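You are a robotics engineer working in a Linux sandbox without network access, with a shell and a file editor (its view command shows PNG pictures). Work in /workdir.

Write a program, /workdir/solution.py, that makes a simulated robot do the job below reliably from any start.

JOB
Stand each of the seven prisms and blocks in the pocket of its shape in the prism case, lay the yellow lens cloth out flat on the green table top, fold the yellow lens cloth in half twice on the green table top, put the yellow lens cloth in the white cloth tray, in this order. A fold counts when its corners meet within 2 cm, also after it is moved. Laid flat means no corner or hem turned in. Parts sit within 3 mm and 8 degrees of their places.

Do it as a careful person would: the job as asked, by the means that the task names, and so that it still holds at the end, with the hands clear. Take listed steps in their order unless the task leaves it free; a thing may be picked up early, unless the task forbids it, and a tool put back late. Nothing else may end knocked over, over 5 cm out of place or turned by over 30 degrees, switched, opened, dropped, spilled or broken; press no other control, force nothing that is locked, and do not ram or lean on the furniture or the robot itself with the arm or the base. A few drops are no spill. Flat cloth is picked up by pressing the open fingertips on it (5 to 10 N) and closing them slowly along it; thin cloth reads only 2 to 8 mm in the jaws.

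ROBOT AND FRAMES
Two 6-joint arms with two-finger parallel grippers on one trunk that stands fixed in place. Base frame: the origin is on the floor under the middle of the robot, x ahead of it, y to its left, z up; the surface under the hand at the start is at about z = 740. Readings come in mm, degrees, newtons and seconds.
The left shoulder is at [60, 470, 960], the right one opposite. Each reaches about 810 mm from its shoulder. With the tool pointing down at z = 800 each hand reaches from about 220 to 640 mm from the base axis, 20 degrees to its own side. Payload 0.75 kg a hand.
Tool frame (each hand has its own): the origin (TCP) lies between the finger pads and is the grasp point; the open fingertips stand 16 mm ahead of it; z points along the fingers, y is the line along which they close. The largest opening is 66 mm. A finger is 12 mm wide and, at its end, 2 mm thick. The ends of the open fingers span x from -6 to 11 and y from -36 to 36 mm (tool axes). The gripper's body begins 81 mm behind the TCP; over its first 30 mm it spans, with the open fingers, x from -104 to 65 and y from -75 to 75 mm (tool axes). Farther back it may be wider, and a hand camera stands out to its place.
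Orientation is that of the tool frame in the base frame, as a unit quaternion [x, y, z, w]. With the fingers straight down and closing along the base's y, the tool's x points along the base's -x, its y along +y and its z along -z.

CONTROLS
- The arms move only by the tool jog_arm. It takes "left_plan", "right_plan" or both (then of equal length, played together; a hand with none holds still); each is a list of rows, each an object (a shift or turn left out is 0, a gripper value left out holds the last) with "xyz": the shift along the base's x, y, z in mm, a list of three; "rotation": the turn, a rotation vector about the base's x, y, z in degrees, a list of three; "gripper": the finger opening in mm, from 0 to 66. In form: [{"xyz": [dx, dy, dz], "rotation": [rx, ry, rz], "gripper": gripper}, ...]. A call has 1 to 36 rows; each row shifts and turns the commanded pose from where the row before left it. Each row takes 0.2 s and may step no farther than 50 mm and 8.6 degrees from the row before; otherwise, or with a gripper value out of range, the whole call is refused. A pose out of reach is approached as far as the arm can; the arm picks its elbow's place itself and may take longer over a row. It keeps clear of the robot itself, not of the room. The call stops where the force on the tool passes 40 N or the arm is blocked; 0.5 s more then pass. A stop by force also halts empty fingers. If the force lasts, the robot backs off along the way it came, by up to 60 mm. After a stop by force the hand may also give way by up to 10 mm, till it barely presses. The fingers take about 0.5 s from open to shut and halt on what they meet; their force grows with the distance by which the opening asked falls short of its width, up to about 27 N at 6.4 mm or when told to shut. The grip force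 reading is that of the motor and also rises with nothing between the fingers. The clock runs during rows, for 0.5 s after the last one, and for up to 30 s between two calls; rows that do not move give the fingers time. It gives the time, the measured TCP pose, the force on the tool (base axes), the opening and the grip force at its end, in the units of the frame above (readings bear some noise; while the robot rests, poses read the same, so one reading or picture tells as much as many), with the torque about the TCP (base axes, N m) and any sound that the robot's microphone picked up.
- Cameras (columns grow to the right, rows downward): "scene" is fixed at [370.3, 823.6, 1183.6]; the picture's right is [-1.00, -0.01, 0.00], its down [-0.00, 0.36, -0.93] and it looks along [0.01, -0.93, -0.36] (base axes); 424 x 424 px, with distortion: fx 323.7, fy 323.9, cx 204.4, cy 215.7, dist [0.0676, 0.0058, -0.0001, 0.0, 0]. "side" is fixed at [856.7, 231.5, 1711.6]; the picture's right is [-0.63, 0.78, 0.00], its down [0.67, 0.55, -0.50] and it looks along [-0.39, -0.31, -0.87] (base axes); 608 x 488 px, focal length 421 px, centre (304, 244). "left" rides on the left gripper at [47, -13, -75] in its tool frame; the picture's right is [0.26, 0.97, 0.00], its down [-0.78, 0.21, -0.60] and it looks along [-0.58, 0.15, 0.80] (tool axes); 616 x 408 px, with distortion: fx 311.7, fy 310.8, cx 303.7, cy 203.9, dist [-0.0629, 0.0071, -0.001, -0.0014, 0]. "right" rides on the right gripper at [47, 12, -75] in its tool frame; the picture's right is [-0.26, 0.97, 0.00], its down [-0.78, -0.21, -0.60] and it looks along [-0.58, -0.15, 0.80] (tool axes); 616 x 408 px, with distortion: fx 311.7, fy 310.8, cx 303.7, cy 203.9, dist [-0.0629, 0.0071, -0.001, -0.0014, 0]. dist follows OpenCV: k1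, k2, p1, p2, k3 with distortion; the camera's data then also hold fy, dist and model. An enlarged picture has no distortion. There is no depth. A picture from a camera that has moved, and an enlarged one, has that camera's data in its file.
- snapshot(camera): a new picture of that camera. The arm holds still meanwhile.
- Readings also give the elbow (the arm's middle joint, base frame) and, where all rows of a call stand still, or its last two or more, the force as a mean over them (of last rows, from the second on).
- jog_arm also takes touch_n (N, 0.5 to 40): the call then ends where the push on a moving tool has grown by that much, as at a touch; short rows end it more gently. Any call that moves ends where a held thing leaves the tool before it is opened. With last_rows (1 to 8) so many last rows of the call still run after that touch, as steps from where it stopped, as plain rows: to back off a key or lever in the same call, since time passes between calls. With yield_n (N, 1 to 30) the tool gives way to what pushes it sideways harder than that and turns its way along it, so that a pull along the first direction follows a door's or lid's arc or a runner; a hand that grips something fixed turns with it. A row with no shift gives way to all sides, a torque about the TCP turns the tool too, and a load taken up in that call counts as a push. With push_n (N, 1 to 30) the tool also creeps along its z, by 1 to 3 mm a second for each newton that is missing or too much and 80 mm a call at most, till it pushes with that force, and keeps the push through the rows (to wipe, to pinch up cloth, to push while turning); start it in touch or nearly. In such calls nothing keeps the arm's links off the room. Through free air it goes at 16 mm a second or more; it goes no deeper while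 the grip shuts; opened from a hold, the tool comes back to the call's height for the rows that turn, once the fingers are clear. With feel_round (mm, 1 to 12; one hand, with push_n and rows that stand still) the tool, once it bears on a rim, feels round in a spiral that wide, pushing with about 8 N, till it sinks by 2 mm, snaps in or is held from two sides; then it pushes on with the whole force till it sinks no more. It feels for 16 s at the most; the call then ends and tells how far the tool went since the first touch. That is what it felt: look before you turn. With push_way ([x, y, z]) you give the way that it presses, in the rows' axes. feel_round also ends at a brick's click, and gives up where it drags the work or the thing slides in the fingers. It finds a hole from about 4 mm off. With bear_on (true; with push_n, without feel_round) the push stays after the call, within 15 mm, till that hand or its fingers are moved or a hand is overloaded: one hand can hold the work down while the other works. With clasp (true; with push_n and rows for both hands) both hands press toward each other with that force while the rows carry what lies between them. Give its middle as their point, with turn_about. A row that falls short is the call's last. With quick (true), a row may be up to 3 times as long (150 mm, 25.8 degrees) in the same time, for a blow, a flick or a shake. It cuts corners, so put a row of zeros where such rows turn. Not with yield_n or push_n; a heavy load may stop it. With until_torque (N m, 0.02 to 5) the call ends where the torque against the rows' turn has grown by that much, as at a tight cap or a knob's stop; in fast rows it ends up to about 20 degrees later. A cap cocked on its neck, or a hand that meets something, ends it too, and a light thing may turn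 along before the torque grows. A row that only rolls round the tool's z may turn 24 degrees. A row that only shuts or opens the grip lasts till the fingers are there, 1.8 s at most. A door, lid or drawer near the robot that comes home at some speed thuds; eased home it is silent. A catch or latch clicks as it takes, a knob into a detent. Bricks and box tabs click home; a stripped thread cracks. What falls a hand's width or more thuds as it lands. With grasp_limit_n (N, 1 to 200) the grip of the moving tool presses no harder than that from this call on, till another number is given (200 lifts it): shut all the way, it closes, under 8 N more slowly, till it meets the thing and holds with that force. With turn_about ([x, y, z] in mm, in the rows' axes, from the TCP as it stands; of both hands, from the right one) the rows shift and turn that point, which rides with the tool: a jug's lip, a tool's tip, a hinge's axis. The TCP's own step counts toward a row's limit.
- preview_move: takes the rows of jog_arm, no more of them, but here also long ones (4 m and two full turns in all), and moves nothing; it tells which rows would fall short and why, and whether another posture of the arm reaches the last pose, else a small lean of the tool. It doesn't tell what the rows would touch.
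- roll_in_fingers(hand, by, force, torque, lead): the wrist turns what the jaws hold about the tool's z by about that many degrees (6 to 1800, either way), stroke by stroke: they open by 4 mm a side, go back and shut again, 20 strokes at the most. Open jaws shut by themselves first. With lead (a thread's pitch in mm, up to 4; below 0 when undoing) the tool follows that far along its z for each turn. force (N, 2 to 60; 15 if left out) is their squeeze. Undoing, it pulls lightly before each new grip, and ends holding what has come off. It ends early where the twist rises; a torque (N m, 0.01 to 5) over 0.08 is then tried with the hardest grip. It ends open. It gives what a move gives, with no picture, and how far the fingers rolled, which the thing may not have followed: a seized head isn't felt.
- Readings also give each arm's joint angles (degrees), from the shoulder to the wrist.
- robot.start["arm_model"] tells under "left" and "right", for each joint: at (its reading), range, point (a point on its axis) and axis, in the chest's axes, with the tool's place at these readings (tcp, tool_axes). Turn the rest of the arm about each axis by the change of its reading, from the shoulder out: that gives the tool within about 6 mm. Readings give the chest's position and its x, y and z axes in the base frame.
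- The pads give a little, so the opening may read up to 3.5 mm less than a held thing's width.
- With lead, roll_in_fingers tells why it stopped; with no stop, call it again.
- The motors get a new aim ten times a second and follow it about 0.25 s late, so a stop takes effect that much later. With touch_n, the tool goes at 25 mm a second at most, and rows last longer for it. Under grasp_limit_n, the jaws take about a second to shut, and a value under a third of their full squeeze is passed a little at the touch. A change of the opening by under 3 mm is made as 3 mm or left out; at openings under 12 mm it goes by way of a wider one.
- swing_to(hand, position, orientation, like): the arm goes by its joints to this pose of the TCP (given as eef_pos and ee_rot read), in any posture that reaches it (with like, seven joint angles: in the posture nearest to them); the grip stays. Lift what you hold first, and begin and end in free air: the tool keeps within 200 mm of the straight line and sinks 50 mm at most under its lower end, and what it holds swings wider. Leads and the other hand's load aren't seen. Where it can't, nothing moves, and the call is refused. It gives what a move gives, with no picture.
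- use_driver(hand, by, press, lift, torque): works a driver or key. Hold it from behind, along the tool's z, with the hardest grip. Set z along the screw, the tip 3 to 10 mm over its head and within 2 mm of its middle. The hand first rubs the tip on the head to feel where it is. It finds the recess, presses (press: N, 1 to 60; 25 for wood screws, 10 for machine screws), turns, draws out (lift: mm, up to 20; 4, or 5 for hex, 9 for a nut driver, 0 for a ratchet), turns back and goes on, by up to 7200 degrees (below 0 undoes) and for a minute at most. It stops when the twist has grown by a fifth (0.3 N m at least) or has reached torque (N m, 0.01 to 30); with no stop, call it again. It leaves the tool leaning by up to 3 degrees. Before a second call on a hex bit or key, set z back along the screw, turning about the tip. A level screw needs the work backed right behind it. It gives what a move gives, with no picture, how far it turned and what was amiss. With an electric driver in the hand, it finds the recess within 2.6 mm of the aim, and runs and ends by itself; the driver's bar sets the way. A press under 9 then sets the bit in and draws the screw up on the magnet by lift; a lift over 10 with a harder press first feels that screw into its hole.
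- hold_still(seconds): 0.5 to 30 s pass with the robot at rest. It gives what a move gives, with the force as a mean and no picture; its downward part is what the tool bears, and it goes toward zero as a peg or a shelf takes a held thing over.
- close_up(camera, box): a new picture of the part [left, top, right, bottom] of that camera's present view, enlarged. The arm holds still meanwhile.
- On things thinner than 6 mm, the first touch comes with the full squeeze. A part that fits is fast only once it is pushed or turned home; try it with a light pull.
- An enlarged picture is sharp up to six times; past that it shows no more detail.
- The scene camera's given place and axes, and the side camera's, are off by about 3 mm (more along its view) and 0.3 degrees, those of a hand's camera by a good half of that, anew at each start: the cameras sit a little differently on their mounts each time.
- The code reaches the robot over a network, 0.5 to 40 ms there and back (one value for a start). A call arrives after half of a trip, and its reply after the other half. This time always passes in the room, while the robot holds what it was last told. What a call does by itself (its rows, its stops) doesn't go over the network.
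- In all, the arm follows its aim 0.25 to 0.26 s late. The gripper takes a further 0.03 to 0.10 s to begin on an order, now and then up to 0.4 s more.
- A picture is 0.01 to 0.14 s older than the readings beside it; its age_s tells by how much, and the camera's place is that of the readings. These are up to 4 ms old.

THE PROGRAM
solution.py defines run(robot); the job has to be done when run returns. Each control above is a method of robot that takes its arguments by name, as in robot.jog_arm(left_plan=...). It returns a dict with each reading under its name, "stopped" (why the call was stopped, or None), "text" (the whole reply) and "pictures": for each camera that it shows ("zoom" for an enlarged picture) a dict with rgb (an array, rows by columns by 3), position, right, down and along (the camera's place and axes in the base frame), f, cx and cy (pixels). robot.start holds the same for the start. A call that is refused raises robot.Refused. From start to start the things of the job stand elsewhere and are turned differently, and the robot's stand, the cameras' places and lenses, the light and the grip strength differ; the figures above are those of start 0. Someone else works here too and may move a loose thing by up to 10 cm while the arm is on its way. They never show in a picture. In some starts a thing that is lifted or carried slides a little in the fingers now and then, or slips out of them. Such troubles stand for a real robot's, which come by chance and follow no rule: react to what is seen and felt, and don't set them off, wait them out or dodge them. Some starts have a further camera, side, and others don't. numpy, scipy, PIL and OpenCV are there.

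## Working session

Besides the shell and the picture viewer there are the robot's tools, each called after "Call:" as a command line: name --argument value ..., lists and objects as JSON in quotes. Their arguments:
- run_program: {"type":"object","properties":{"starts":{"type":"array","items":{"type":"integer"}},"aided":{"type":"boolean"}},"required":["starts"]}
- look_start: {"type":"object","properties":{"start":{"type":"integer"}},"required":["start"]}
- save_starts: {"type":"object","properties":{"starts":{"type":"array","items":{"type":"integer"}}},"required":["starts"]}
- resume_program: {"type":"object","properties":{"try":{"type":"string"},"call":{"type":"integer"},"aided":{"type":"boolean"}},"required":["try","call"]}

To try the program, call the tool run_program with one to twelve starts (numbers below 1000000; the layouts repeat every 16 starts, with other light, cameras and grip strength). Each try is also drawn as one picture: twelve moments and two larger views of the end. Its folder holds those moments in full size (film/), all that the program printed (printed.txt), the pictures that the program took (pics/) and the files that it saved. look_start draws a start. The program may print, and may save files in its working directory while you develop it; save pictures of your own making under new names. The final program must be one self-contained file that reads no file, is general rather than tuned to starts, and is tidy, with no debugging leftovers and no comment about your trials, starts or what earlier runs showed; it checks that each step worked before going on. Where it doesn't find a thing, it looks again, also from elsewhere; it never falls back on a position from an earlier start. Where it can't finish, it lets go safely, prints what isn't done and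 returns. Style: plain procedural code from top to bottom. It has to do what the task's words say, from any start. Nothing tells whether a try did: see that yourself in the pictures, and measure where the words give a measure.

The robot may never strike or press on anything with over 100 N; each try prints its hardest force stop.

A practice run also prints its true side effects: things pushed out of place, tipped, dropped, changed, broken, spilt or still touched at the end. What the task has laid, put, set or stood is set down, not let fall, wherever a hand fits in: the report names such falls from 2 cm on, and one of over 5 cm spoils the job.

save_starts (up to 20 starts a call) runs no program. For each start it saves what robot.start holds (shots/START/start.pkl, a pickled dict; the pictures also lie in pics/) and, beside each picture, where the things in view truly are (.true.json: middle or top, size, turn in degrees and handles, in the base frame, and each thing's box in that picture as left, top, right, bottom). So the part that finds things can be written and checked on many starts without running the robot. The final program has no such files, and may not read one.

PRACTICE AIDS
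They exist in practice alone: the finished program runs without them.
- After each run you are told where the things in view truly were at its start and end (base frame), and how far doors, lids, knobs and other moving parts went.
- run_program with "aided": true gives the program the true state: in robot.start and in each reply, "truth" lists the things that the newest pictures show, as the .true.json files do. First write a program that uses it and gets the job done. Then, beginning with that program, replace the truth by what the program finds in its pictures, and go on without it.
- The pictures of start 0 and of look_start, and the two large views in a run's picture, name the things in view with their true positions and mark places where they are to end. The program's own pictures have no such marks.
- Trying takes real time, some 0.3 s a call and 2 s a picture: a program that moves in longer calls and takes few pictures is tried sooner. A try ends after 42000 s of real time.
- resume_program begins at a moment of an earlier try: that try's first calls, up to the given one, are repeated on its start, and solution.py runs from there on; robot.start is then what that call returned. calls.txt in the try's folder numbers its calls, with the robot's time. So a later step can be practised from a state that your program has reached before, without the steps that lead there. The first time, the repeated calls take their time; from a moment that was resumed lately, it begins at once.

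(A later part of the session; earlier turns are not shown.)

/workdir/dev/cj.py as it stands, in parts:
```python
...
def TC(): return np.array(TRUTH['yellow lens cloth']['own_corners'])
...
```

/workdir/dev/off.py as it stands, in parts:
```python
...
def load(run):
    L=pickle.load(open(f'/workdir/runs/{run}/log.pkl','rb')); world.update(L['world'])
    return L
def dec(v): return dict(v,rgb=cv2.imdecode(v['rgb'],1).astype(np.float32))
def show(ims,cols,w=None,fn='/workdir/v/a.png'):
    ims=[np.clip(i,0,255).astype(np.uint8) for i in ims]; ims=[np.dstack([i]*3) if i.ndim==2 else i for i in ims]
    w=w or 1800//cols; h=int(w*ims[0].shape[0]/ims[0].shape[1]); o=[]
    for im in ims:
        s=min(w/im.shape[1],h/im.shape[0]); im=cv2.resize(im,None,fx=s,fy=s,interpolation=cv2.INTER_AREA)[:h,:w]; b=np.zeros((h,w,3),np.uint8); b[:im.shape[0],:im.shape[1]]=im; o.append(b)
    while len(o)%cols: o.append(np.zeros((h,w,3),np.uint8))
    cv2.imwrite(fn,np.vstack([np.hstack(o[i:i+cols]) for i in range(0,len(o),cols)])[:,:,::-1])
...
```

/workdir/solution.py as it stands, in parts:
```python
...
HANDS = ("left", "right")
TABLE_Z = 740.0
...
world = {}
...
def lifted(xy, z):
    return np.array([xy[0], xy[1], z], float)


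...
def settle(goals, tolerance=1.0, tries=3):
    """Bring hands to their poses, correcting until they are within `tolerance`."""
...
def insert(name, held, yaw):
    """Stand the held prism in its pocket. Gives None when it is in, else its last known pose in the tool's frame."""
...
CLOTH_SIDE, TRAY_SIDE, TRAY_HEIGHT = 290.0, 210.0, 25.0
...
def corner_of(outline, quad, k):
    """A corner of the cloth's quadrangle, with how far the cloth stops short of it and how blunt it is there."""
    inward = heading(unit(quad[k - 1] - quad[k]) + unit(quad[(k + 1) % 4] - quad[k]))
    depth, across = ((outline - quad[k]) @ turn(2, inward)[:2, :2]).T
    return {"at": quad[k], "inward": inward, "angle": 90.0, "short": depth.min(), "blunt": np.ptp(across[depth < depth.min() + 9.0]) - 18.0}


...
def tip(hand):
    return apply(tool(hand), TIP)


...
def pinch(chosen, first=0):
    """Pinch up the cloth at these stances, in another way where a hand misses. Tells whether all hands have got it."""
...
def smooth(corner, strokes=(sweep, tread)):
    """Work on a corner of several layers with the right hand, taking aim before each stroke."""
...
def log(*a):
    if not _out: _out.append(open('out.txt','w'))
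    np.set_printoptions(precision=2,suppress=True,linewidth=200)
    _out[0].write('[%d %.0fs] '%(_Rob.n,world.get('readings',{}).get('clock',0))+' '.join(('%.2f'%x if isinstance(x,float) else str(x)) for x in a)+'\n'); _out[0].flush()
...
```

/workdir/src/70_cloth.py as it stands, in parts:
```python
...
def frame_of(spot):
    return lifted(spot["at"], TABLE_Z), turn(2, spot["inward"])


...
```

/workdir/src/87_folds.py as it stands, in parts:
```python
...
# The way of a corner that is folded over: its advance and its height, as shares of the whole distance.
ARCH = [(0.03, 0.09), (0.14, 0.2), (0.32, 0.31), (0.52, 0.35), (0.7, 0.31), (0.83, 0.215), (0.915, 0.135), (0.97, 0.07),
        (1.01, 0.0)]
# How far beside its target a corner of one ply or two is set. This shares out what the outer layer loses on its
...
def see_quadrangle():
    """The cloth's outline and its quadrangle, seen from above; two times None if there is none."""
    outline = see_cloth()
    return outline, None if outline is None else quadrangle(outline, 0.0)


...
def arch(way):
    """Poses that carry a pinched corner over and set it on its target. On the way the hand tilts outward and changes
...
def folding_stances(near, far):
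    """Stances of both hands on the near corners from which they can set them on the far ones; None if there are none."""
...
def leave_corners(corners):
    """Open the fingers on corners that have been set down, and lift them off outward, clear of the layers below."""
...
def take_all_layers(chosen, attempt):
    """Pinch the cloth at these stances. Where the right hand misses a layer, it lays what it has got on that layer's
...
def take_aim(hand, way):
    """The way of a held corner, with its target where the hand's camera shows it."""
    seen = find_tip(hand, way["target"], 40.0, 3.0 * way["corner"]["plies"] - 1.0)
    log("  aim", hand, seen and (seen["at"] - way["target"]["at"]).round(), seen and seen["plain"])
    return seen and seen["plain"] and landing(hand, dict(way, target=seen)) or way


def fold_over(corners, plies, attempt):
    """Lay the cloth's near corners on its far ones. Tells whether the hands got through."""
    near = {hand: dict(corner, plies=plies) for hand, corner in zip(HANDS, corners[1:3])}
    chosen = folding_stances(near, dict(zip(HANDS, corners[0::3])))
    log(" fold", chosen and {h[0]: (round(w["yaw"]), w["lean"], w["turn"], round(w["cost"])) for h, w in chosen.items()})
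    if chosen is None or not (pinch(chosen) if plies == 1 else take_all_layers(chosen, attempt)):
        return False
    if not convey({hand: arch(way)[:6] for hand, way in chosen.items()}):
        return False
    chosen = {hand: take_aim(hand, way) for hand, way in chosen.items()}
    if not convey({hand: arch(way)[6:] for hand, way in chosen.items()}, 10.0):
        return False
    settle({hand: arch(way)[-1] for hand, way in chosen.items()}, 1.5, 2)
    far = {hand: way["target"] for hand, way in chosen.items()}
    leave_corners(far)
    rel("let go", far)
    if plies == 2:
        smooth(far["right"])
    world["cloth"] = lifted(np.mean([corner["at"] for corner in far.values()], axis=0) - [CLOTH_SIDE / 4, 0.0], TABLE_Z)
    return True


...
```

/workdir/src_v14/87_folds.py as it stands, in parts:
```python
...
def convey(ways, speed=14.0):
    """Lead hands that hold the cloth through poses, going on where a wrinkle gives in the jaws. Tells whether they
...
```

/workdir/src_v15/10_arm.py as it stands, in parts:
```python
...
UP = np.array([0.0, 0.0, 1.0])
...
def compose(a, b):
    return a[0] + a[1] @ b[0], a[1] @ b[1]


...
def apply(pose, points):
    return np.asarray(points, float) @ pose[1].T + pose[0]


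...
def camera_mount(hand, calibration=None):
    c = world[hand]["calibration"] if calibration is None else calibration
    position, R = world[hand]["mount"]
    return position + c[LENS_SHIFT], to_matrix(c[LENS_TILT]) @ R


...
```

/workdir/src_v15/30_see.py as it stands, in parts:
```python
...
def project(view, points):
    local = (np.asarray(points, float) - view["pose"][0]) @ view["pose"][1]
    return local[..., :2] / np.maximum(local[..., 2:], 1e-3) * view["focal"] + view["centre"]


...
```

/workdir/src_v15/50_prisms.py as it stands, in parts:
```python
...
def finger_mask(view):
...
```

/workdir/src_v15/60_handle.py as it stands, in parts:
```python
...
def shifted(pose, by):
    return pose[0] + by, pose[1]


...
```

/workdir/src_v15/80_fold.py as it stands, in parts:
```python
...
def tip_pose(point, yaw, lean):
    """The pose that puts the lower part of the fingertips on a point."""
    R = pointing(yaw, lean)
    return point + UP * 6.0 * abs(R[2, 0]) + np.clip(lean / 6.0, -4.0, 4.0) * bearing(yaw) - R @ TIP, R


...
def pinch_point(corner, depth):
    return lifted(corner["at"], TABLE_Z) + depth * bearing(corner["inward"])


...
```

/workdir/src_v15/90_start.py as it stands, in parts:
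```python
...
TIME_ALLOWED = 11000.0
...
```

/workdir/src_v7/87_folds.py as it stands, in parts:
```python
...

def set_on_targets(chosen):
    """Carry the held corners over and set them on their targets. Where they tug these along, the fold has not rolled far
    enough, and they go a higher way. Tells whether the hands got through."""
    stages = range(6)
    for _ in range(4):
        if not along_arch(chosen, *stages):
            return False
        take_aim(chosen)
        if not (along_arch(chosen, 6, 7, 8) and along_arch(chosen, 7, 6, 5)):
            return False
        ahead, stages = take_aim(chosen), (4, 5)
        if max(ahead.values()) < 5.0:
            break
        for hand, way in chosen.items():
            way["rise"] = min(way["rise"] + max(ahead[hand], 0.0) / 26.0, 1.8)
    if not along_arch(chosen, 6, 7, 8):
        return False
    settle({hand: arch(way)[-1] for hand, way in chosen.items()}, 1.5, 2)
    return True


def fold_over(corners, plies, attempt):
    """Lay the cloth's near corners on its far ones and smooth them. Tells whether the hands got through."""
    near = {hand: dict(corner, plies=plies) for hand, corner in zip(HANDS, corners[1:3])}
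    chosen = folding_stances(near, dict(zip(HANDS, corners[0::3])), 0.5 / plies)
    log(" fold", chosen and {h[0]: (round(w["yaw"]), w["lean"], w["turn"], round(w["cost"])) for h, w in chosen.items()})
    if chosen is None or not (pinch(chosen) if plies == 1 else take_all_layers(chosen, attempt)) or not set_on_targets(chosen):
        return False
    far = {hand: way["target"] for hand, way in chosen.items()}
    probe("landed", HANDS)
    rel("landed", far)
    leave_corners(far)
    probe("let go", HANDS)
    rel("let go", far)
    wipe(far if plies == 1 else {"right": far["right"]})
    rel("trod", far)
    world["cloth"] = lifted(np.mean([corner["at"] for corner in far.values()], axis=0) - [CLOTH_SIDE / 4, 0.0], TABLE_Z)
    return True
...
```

View /workdir/v/a.png

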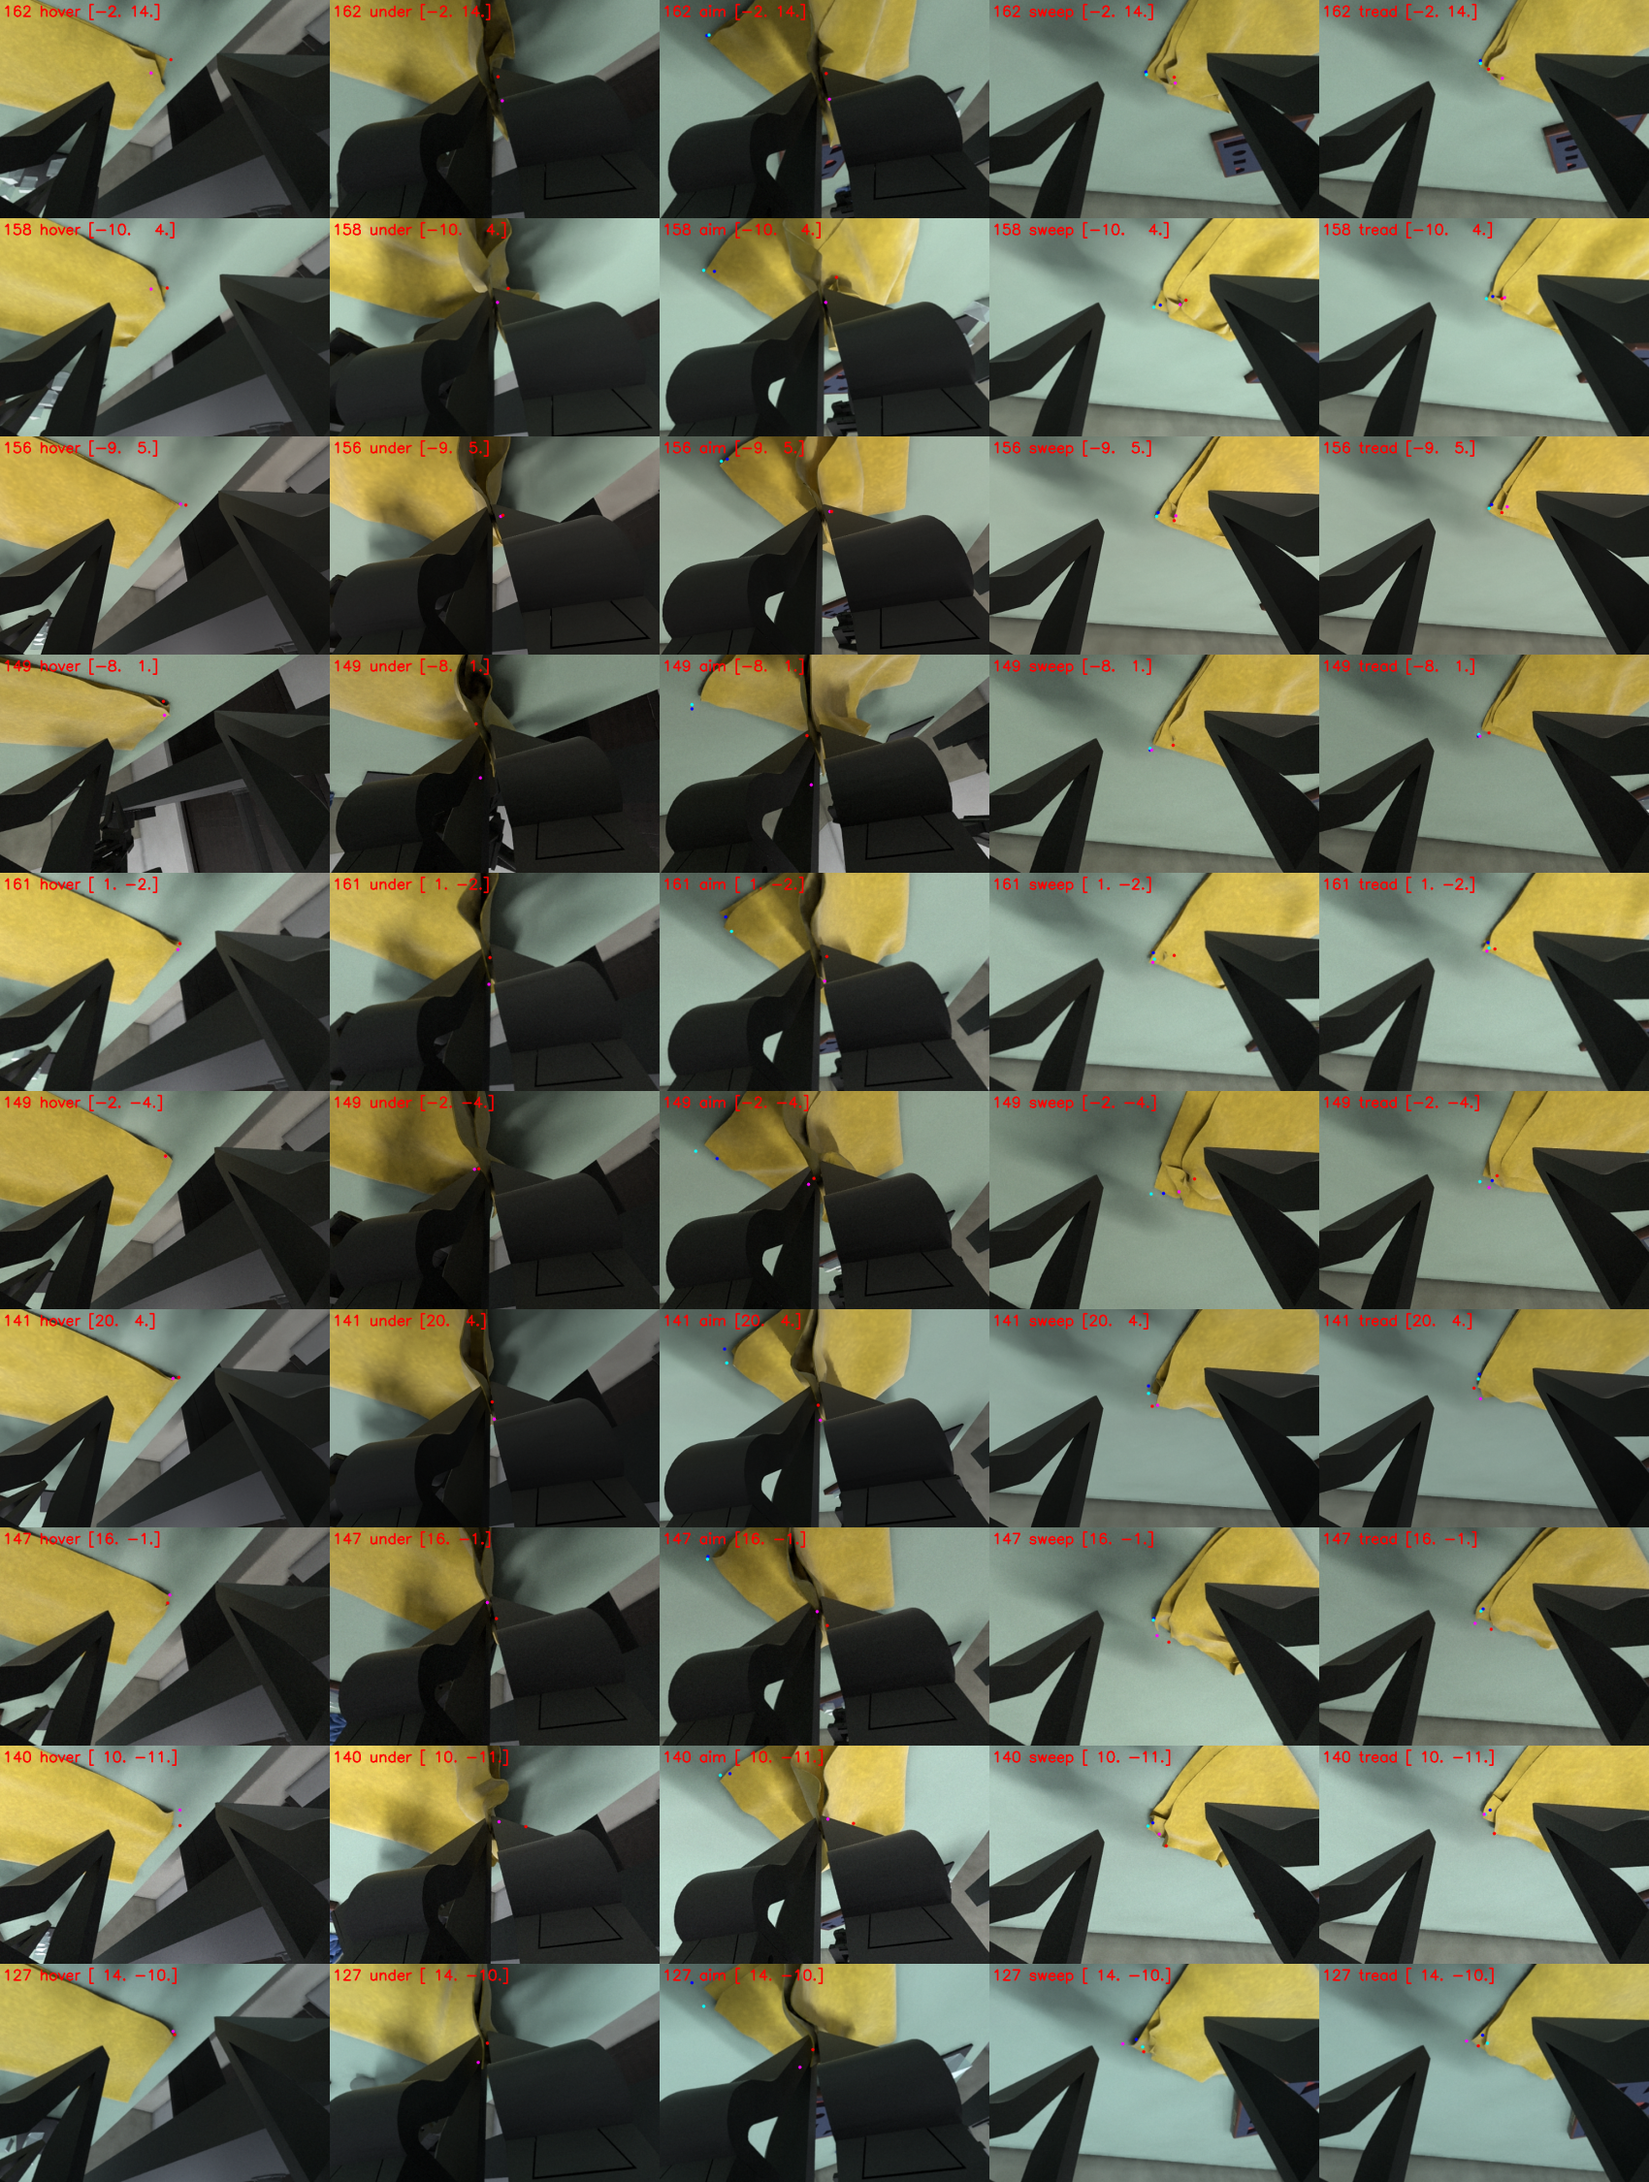

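```bash
cd /workdir && grep -n "def finger_mask" -A14 src/*.py | cut -d- -f3- ; cat > dev/r9.py <<'E'
exec(open('/workdir/dev/off.py').read())
P=pickle.load(open('/workdir/dev/f2v.pkl','rb')); load(P[-1]['run']); v0=dec(P[-1]['V']['aim']); ims=[]
for plies,bite,lean,tr,yaw,L in ((2,35,15,(30,15),135,290),(2,35,30,(30,40),135,290),(1,25,15,(30,30),135,290),(1,25,15,(0,47),135,290),(1,25,15,(15,0),-45,290)):
    c={'at':np.array([260.,-170]),'inward':45.,'plies':plies}; t={'at':np.array([260.+L,-170]),'inward':135.}
    way=dict(corner=c,target=t,turn=tr,yaw=yaw,lean=lean,pose=tip_pose(pinch_point(c,13),yaw,lean),touch=pinch_point(c,bite))
    A=arch(way)
    for pose in (A[5],A[6],A[7],shifted(A[8],14*UP),A[8]):
        v=dict(v0,pose=compose(pose,camera_mount('right'))); im=np.full((408,616,3),200,np.uint8)
        for d,col in ((60,(230,200,0)),(20,(255,120,0)),(12,(255,0,0))):
            cv2.fillPoly(im,[project(v,apply(frame_of(t),[[0,0,5],[d,d,5],[d,-d,5]])).astype(np.int32)],col)
        im[finger_mask(v0)]//=3; ims.append(im)
show(ims,5,300)
E
python3 dev/r9.py
```

```text
src/50_prisms.py:39:def finger_mask(view):
    mask = np.zeros(view["rgb"].shape[:2], np.uint8)
    if view["camera"] in HANDS:
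        hand = compose(view["pose"], inverse(camera_mount(view["camera"])))
        for side, k in itertools.product((-1, 1), range(3)):
            corners = np.concatenate([finger_corners(section, view["opening"], side) for section in FINGER[k:k + 2]])
            pixels = project(view, apply(hand, corners)).clip(-2e4, 2e4)
            cv2.fillConvexPoly(mask, cv2.convexHull(pixels.astype(np.int32)), 1)
        rim = int(view["focal"] / 70) * 2 + 1
        mask = cv2.dilate(mask, np.ones((rim, rim), np.uint8))
    return mask > 0


def table_and_glass(view):
    """Masks of the bare table and of what is paler than it without being as dark as the pad."""
```

View /workdir/v/a.png

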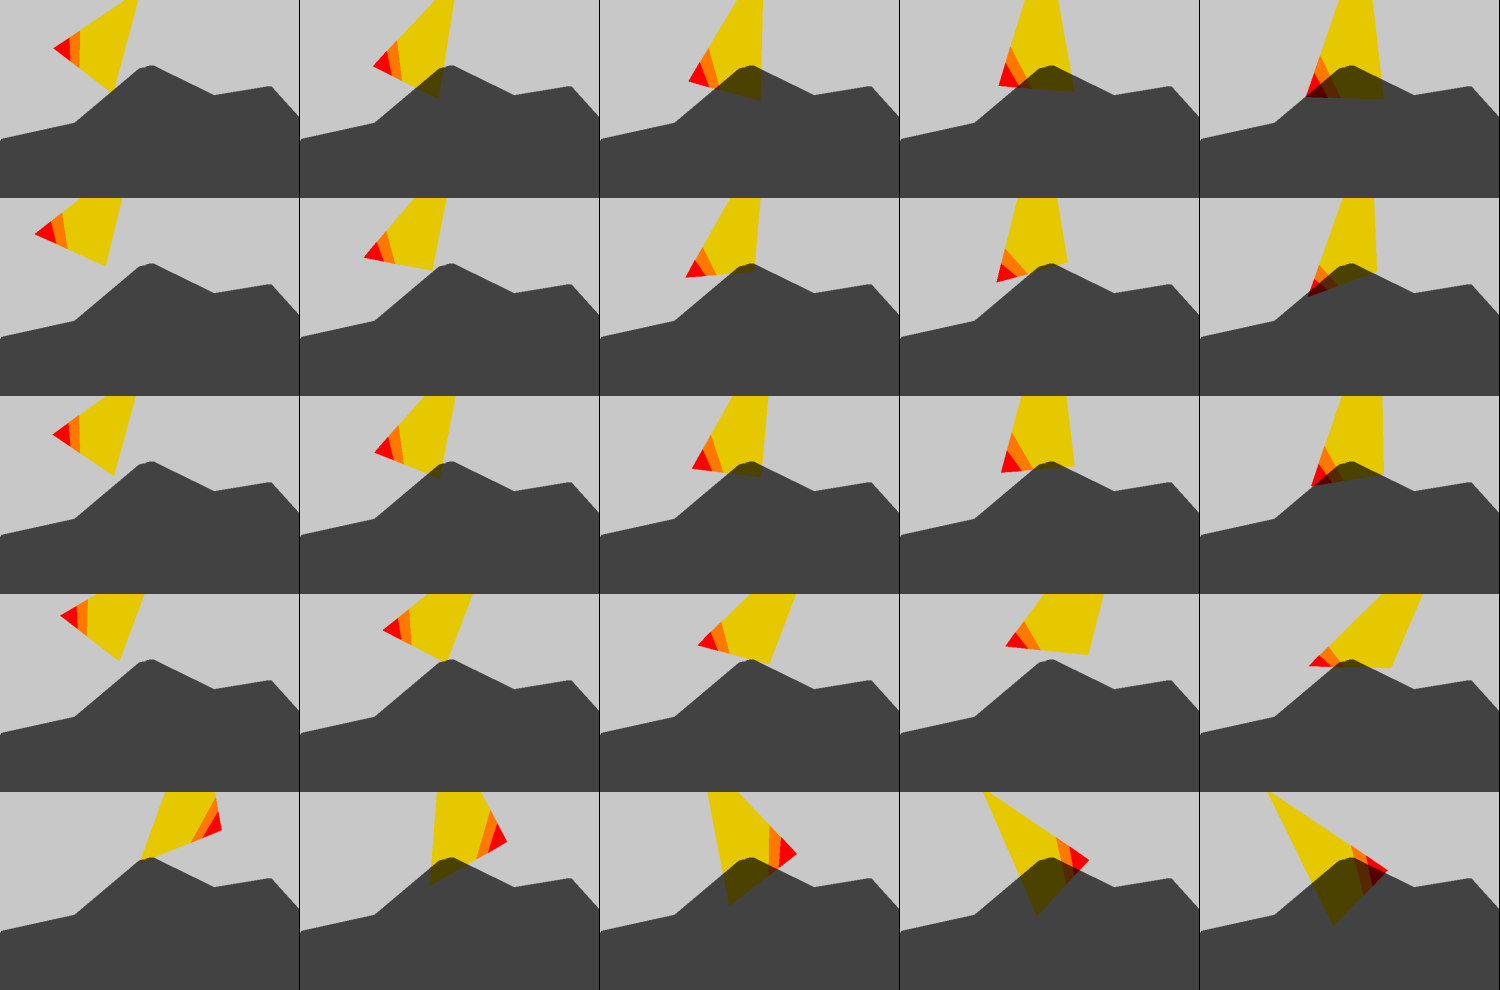

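```bash
cd /workdir && python3 - <<'E'
import sys; sys.path.insert(0,'dev'); from ed import F
f=F('src/87_folds.py')
f.rep('(0.915, 0.135), (0.97, 0.07),\n        (1.01, 0.0)]','(0.915, 0.135), (0.995, 0.07),\n        (1.01, 0.0)]')
f.set('fold_over','''def set_on_targets(chosen):
    """Take aim from just above, set held corners on their targets and let go. Gives the targets, or None."""
    chosen = {hand: take_aim(hand, way) for hand, way in chosen.items()}
    stage("aimed", chosen)
    if not convey({hand: arch(way)[-2:] for hand, way in chosen.items()}, 10.0):
        return None
    settle({hand: arch(way)[-1] for hand, way in chosen.items()}, 1.5, 2)
    stage("landed", chosen)
    targets = {hand: way["target"] for hand, way in chosen.items()}
    leave_corners(targets)
    stage("left", chosen)
    return targets


def fold_over(corners, plies, attempt):
    """Lay the cloth's near corners on its far ones. Of two plies, the open corner is set down last, as the other hand
    may shift the cloth. Tells whether the hands got through."""
    near = {hand: dict(corner, plies=plies) for hand, corner in zip(HANDS, corners[1:3])}
    chosen = folding_stances(near, dict(zip(HANDS, corners[0::3])))
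    log(" fold", chosen and {h[0]: (round(w["yaw"]), w["lean"], w["turn"], round(w["cost"])) for h, w in chosen.items()})
    if chosen is None or not (pinch(chosen) if plies == 1 else take_all_layers(chosen, attempt)):
        return False
    if not convey({hand: arch(way)[:6] for hand, way in chosen.items()}):
        return False
    chosen = {hand: take_aim(hand, way) for hand, way in chosen.items()}
    stage("first", chosen)
    if not convey({hand: arch(way)[6:-1] for hand, way in chosen.items()}, 10.0):
        return False
    for hands in [HANDS] if plies == 1 else [["left"], ["right"]]:
        targets = set_on_targets({hand: chosen[hand] for hand in hands})
        if targets is None:
            return False
    if plies == 2:
        smooth(targets["right"])
    world["cloth"] = lifted((corners[0]["at"] + corners[3]["at"]) / 2 - [CLOTH_SIDE / 4, 0.0], TABLE_Z)
    return True
''')
F('src/90_start.py').rep('5500.0','6500.0')
E
cat >> dev/cj.py <<'E'
def stage(tag,ch):
    if TRUTH: log('STAGE',tag,list(ch.values())[0]['corner']['plies'],''.join(h[0] for h in ch),json.dumps([TC().tolist(),{h:[tip(h).round(1).tolist(),w['target']['at'].round(1).tolist()] for h,w in ch.items()}]))
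import json
E
cat dev/final.py | head -40; cat > dev/e90.py <<'E'
# no stowing: more folds in the time
LIMIT=1900; TIME_ALLOWED=LIMIT-300
def stow_packet():
    o,q=see_quadrangle(); world['open corners']=[dict(corner_of(o,q,3),doubt=0.0)]; return False
def restore_tray(): return True
E
dev/mk.sh dev/cj.py dev/e86.py dev/e87.py dev/e90.py; python3 dev/names.py solution.py | head; grep -n "\bstage\b" src/*.py | head
```

```text
# build the stripped program
import glob,re,sys
out=[]
for f in sorted(glob.glob('/workdir/src/*.py')):
    for l in open(f):
        if re.match(r'\s*(log|probe|result|rel|checkpoint)\(|\s*world\["last"\]',l): continue
        out.append(l)
open(sys.argv[1] if len(sys.argv)>1 else '/workdir/solution.py','w').write(''.join(out))
src/82_stroke.py:105:            hand, [compose(frame, stage) for stage in stages], corner["inward"] + off + np.array([-90.0, 90.0]), 14.0)]
src/87_folds.py:124:    stage("aimed", chosen)
src/87_folds.py:128:    stage("landed", chosen)
src/87_folds.py:131:    stage("left", chosen)
src/87_folds.py:146:    stage("first", chosen)
```

```bash
cd /workdir && ls && wc -l solution.py src/*.py && python3 dev/names.py solution.py | head; cat dev/final.py; cat dev/e90.py | head -40
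```

```text
__pycache__
dev
pics
runs
shots
solution.py
src
src_old
src_v10
src_v11
src_v12
src_v13
src_v14
src_v15
src_v2
src_v3
src_v4
src_v5
src_v6
src_v7
src_v8_ridge
src_v9
start0
v
  3157 solution.py
   206 src/10_arm.py
   192 src/20_move.py
   133 src/30_see.py
   171 src/40_case.py
    76 src/45_calibrate.py
   221 src/50_prisms.py
   500 src/60_handle.py
   277 src/70_cloth.py
   370 src/80_fold.py
   235 src/82_stroke.py
   129 src/85_spread.py
   212 src/87_folds.py
   158 src/88_job.py
    74 src/90_start.py
  6111 total
# build the stripped program
import glob,re,sys
out=[]
for f in sorted(glob.glob('/workdir/src/*.py')):
    for l in open(f):
        if re.match(r'\s*(log|probe|result|rel|checkpoint)\(|\s*world\["last"\]',l): continue
        out.append(l)
open(sys.argv[1] if len(sys.argv)>1 else '/workdir/solution.py','w').write(''.join(out))
# no stowing: more folds in the time
LIMIT=1900; TIME_ALLOWED=LIMIT-300
def stow_packet():
    o,q=see_quadrangle(); world['open corners']=[dict(corner_of(o,q,3),doubt=0.0)]; return False
def restore_tray(): return True
```

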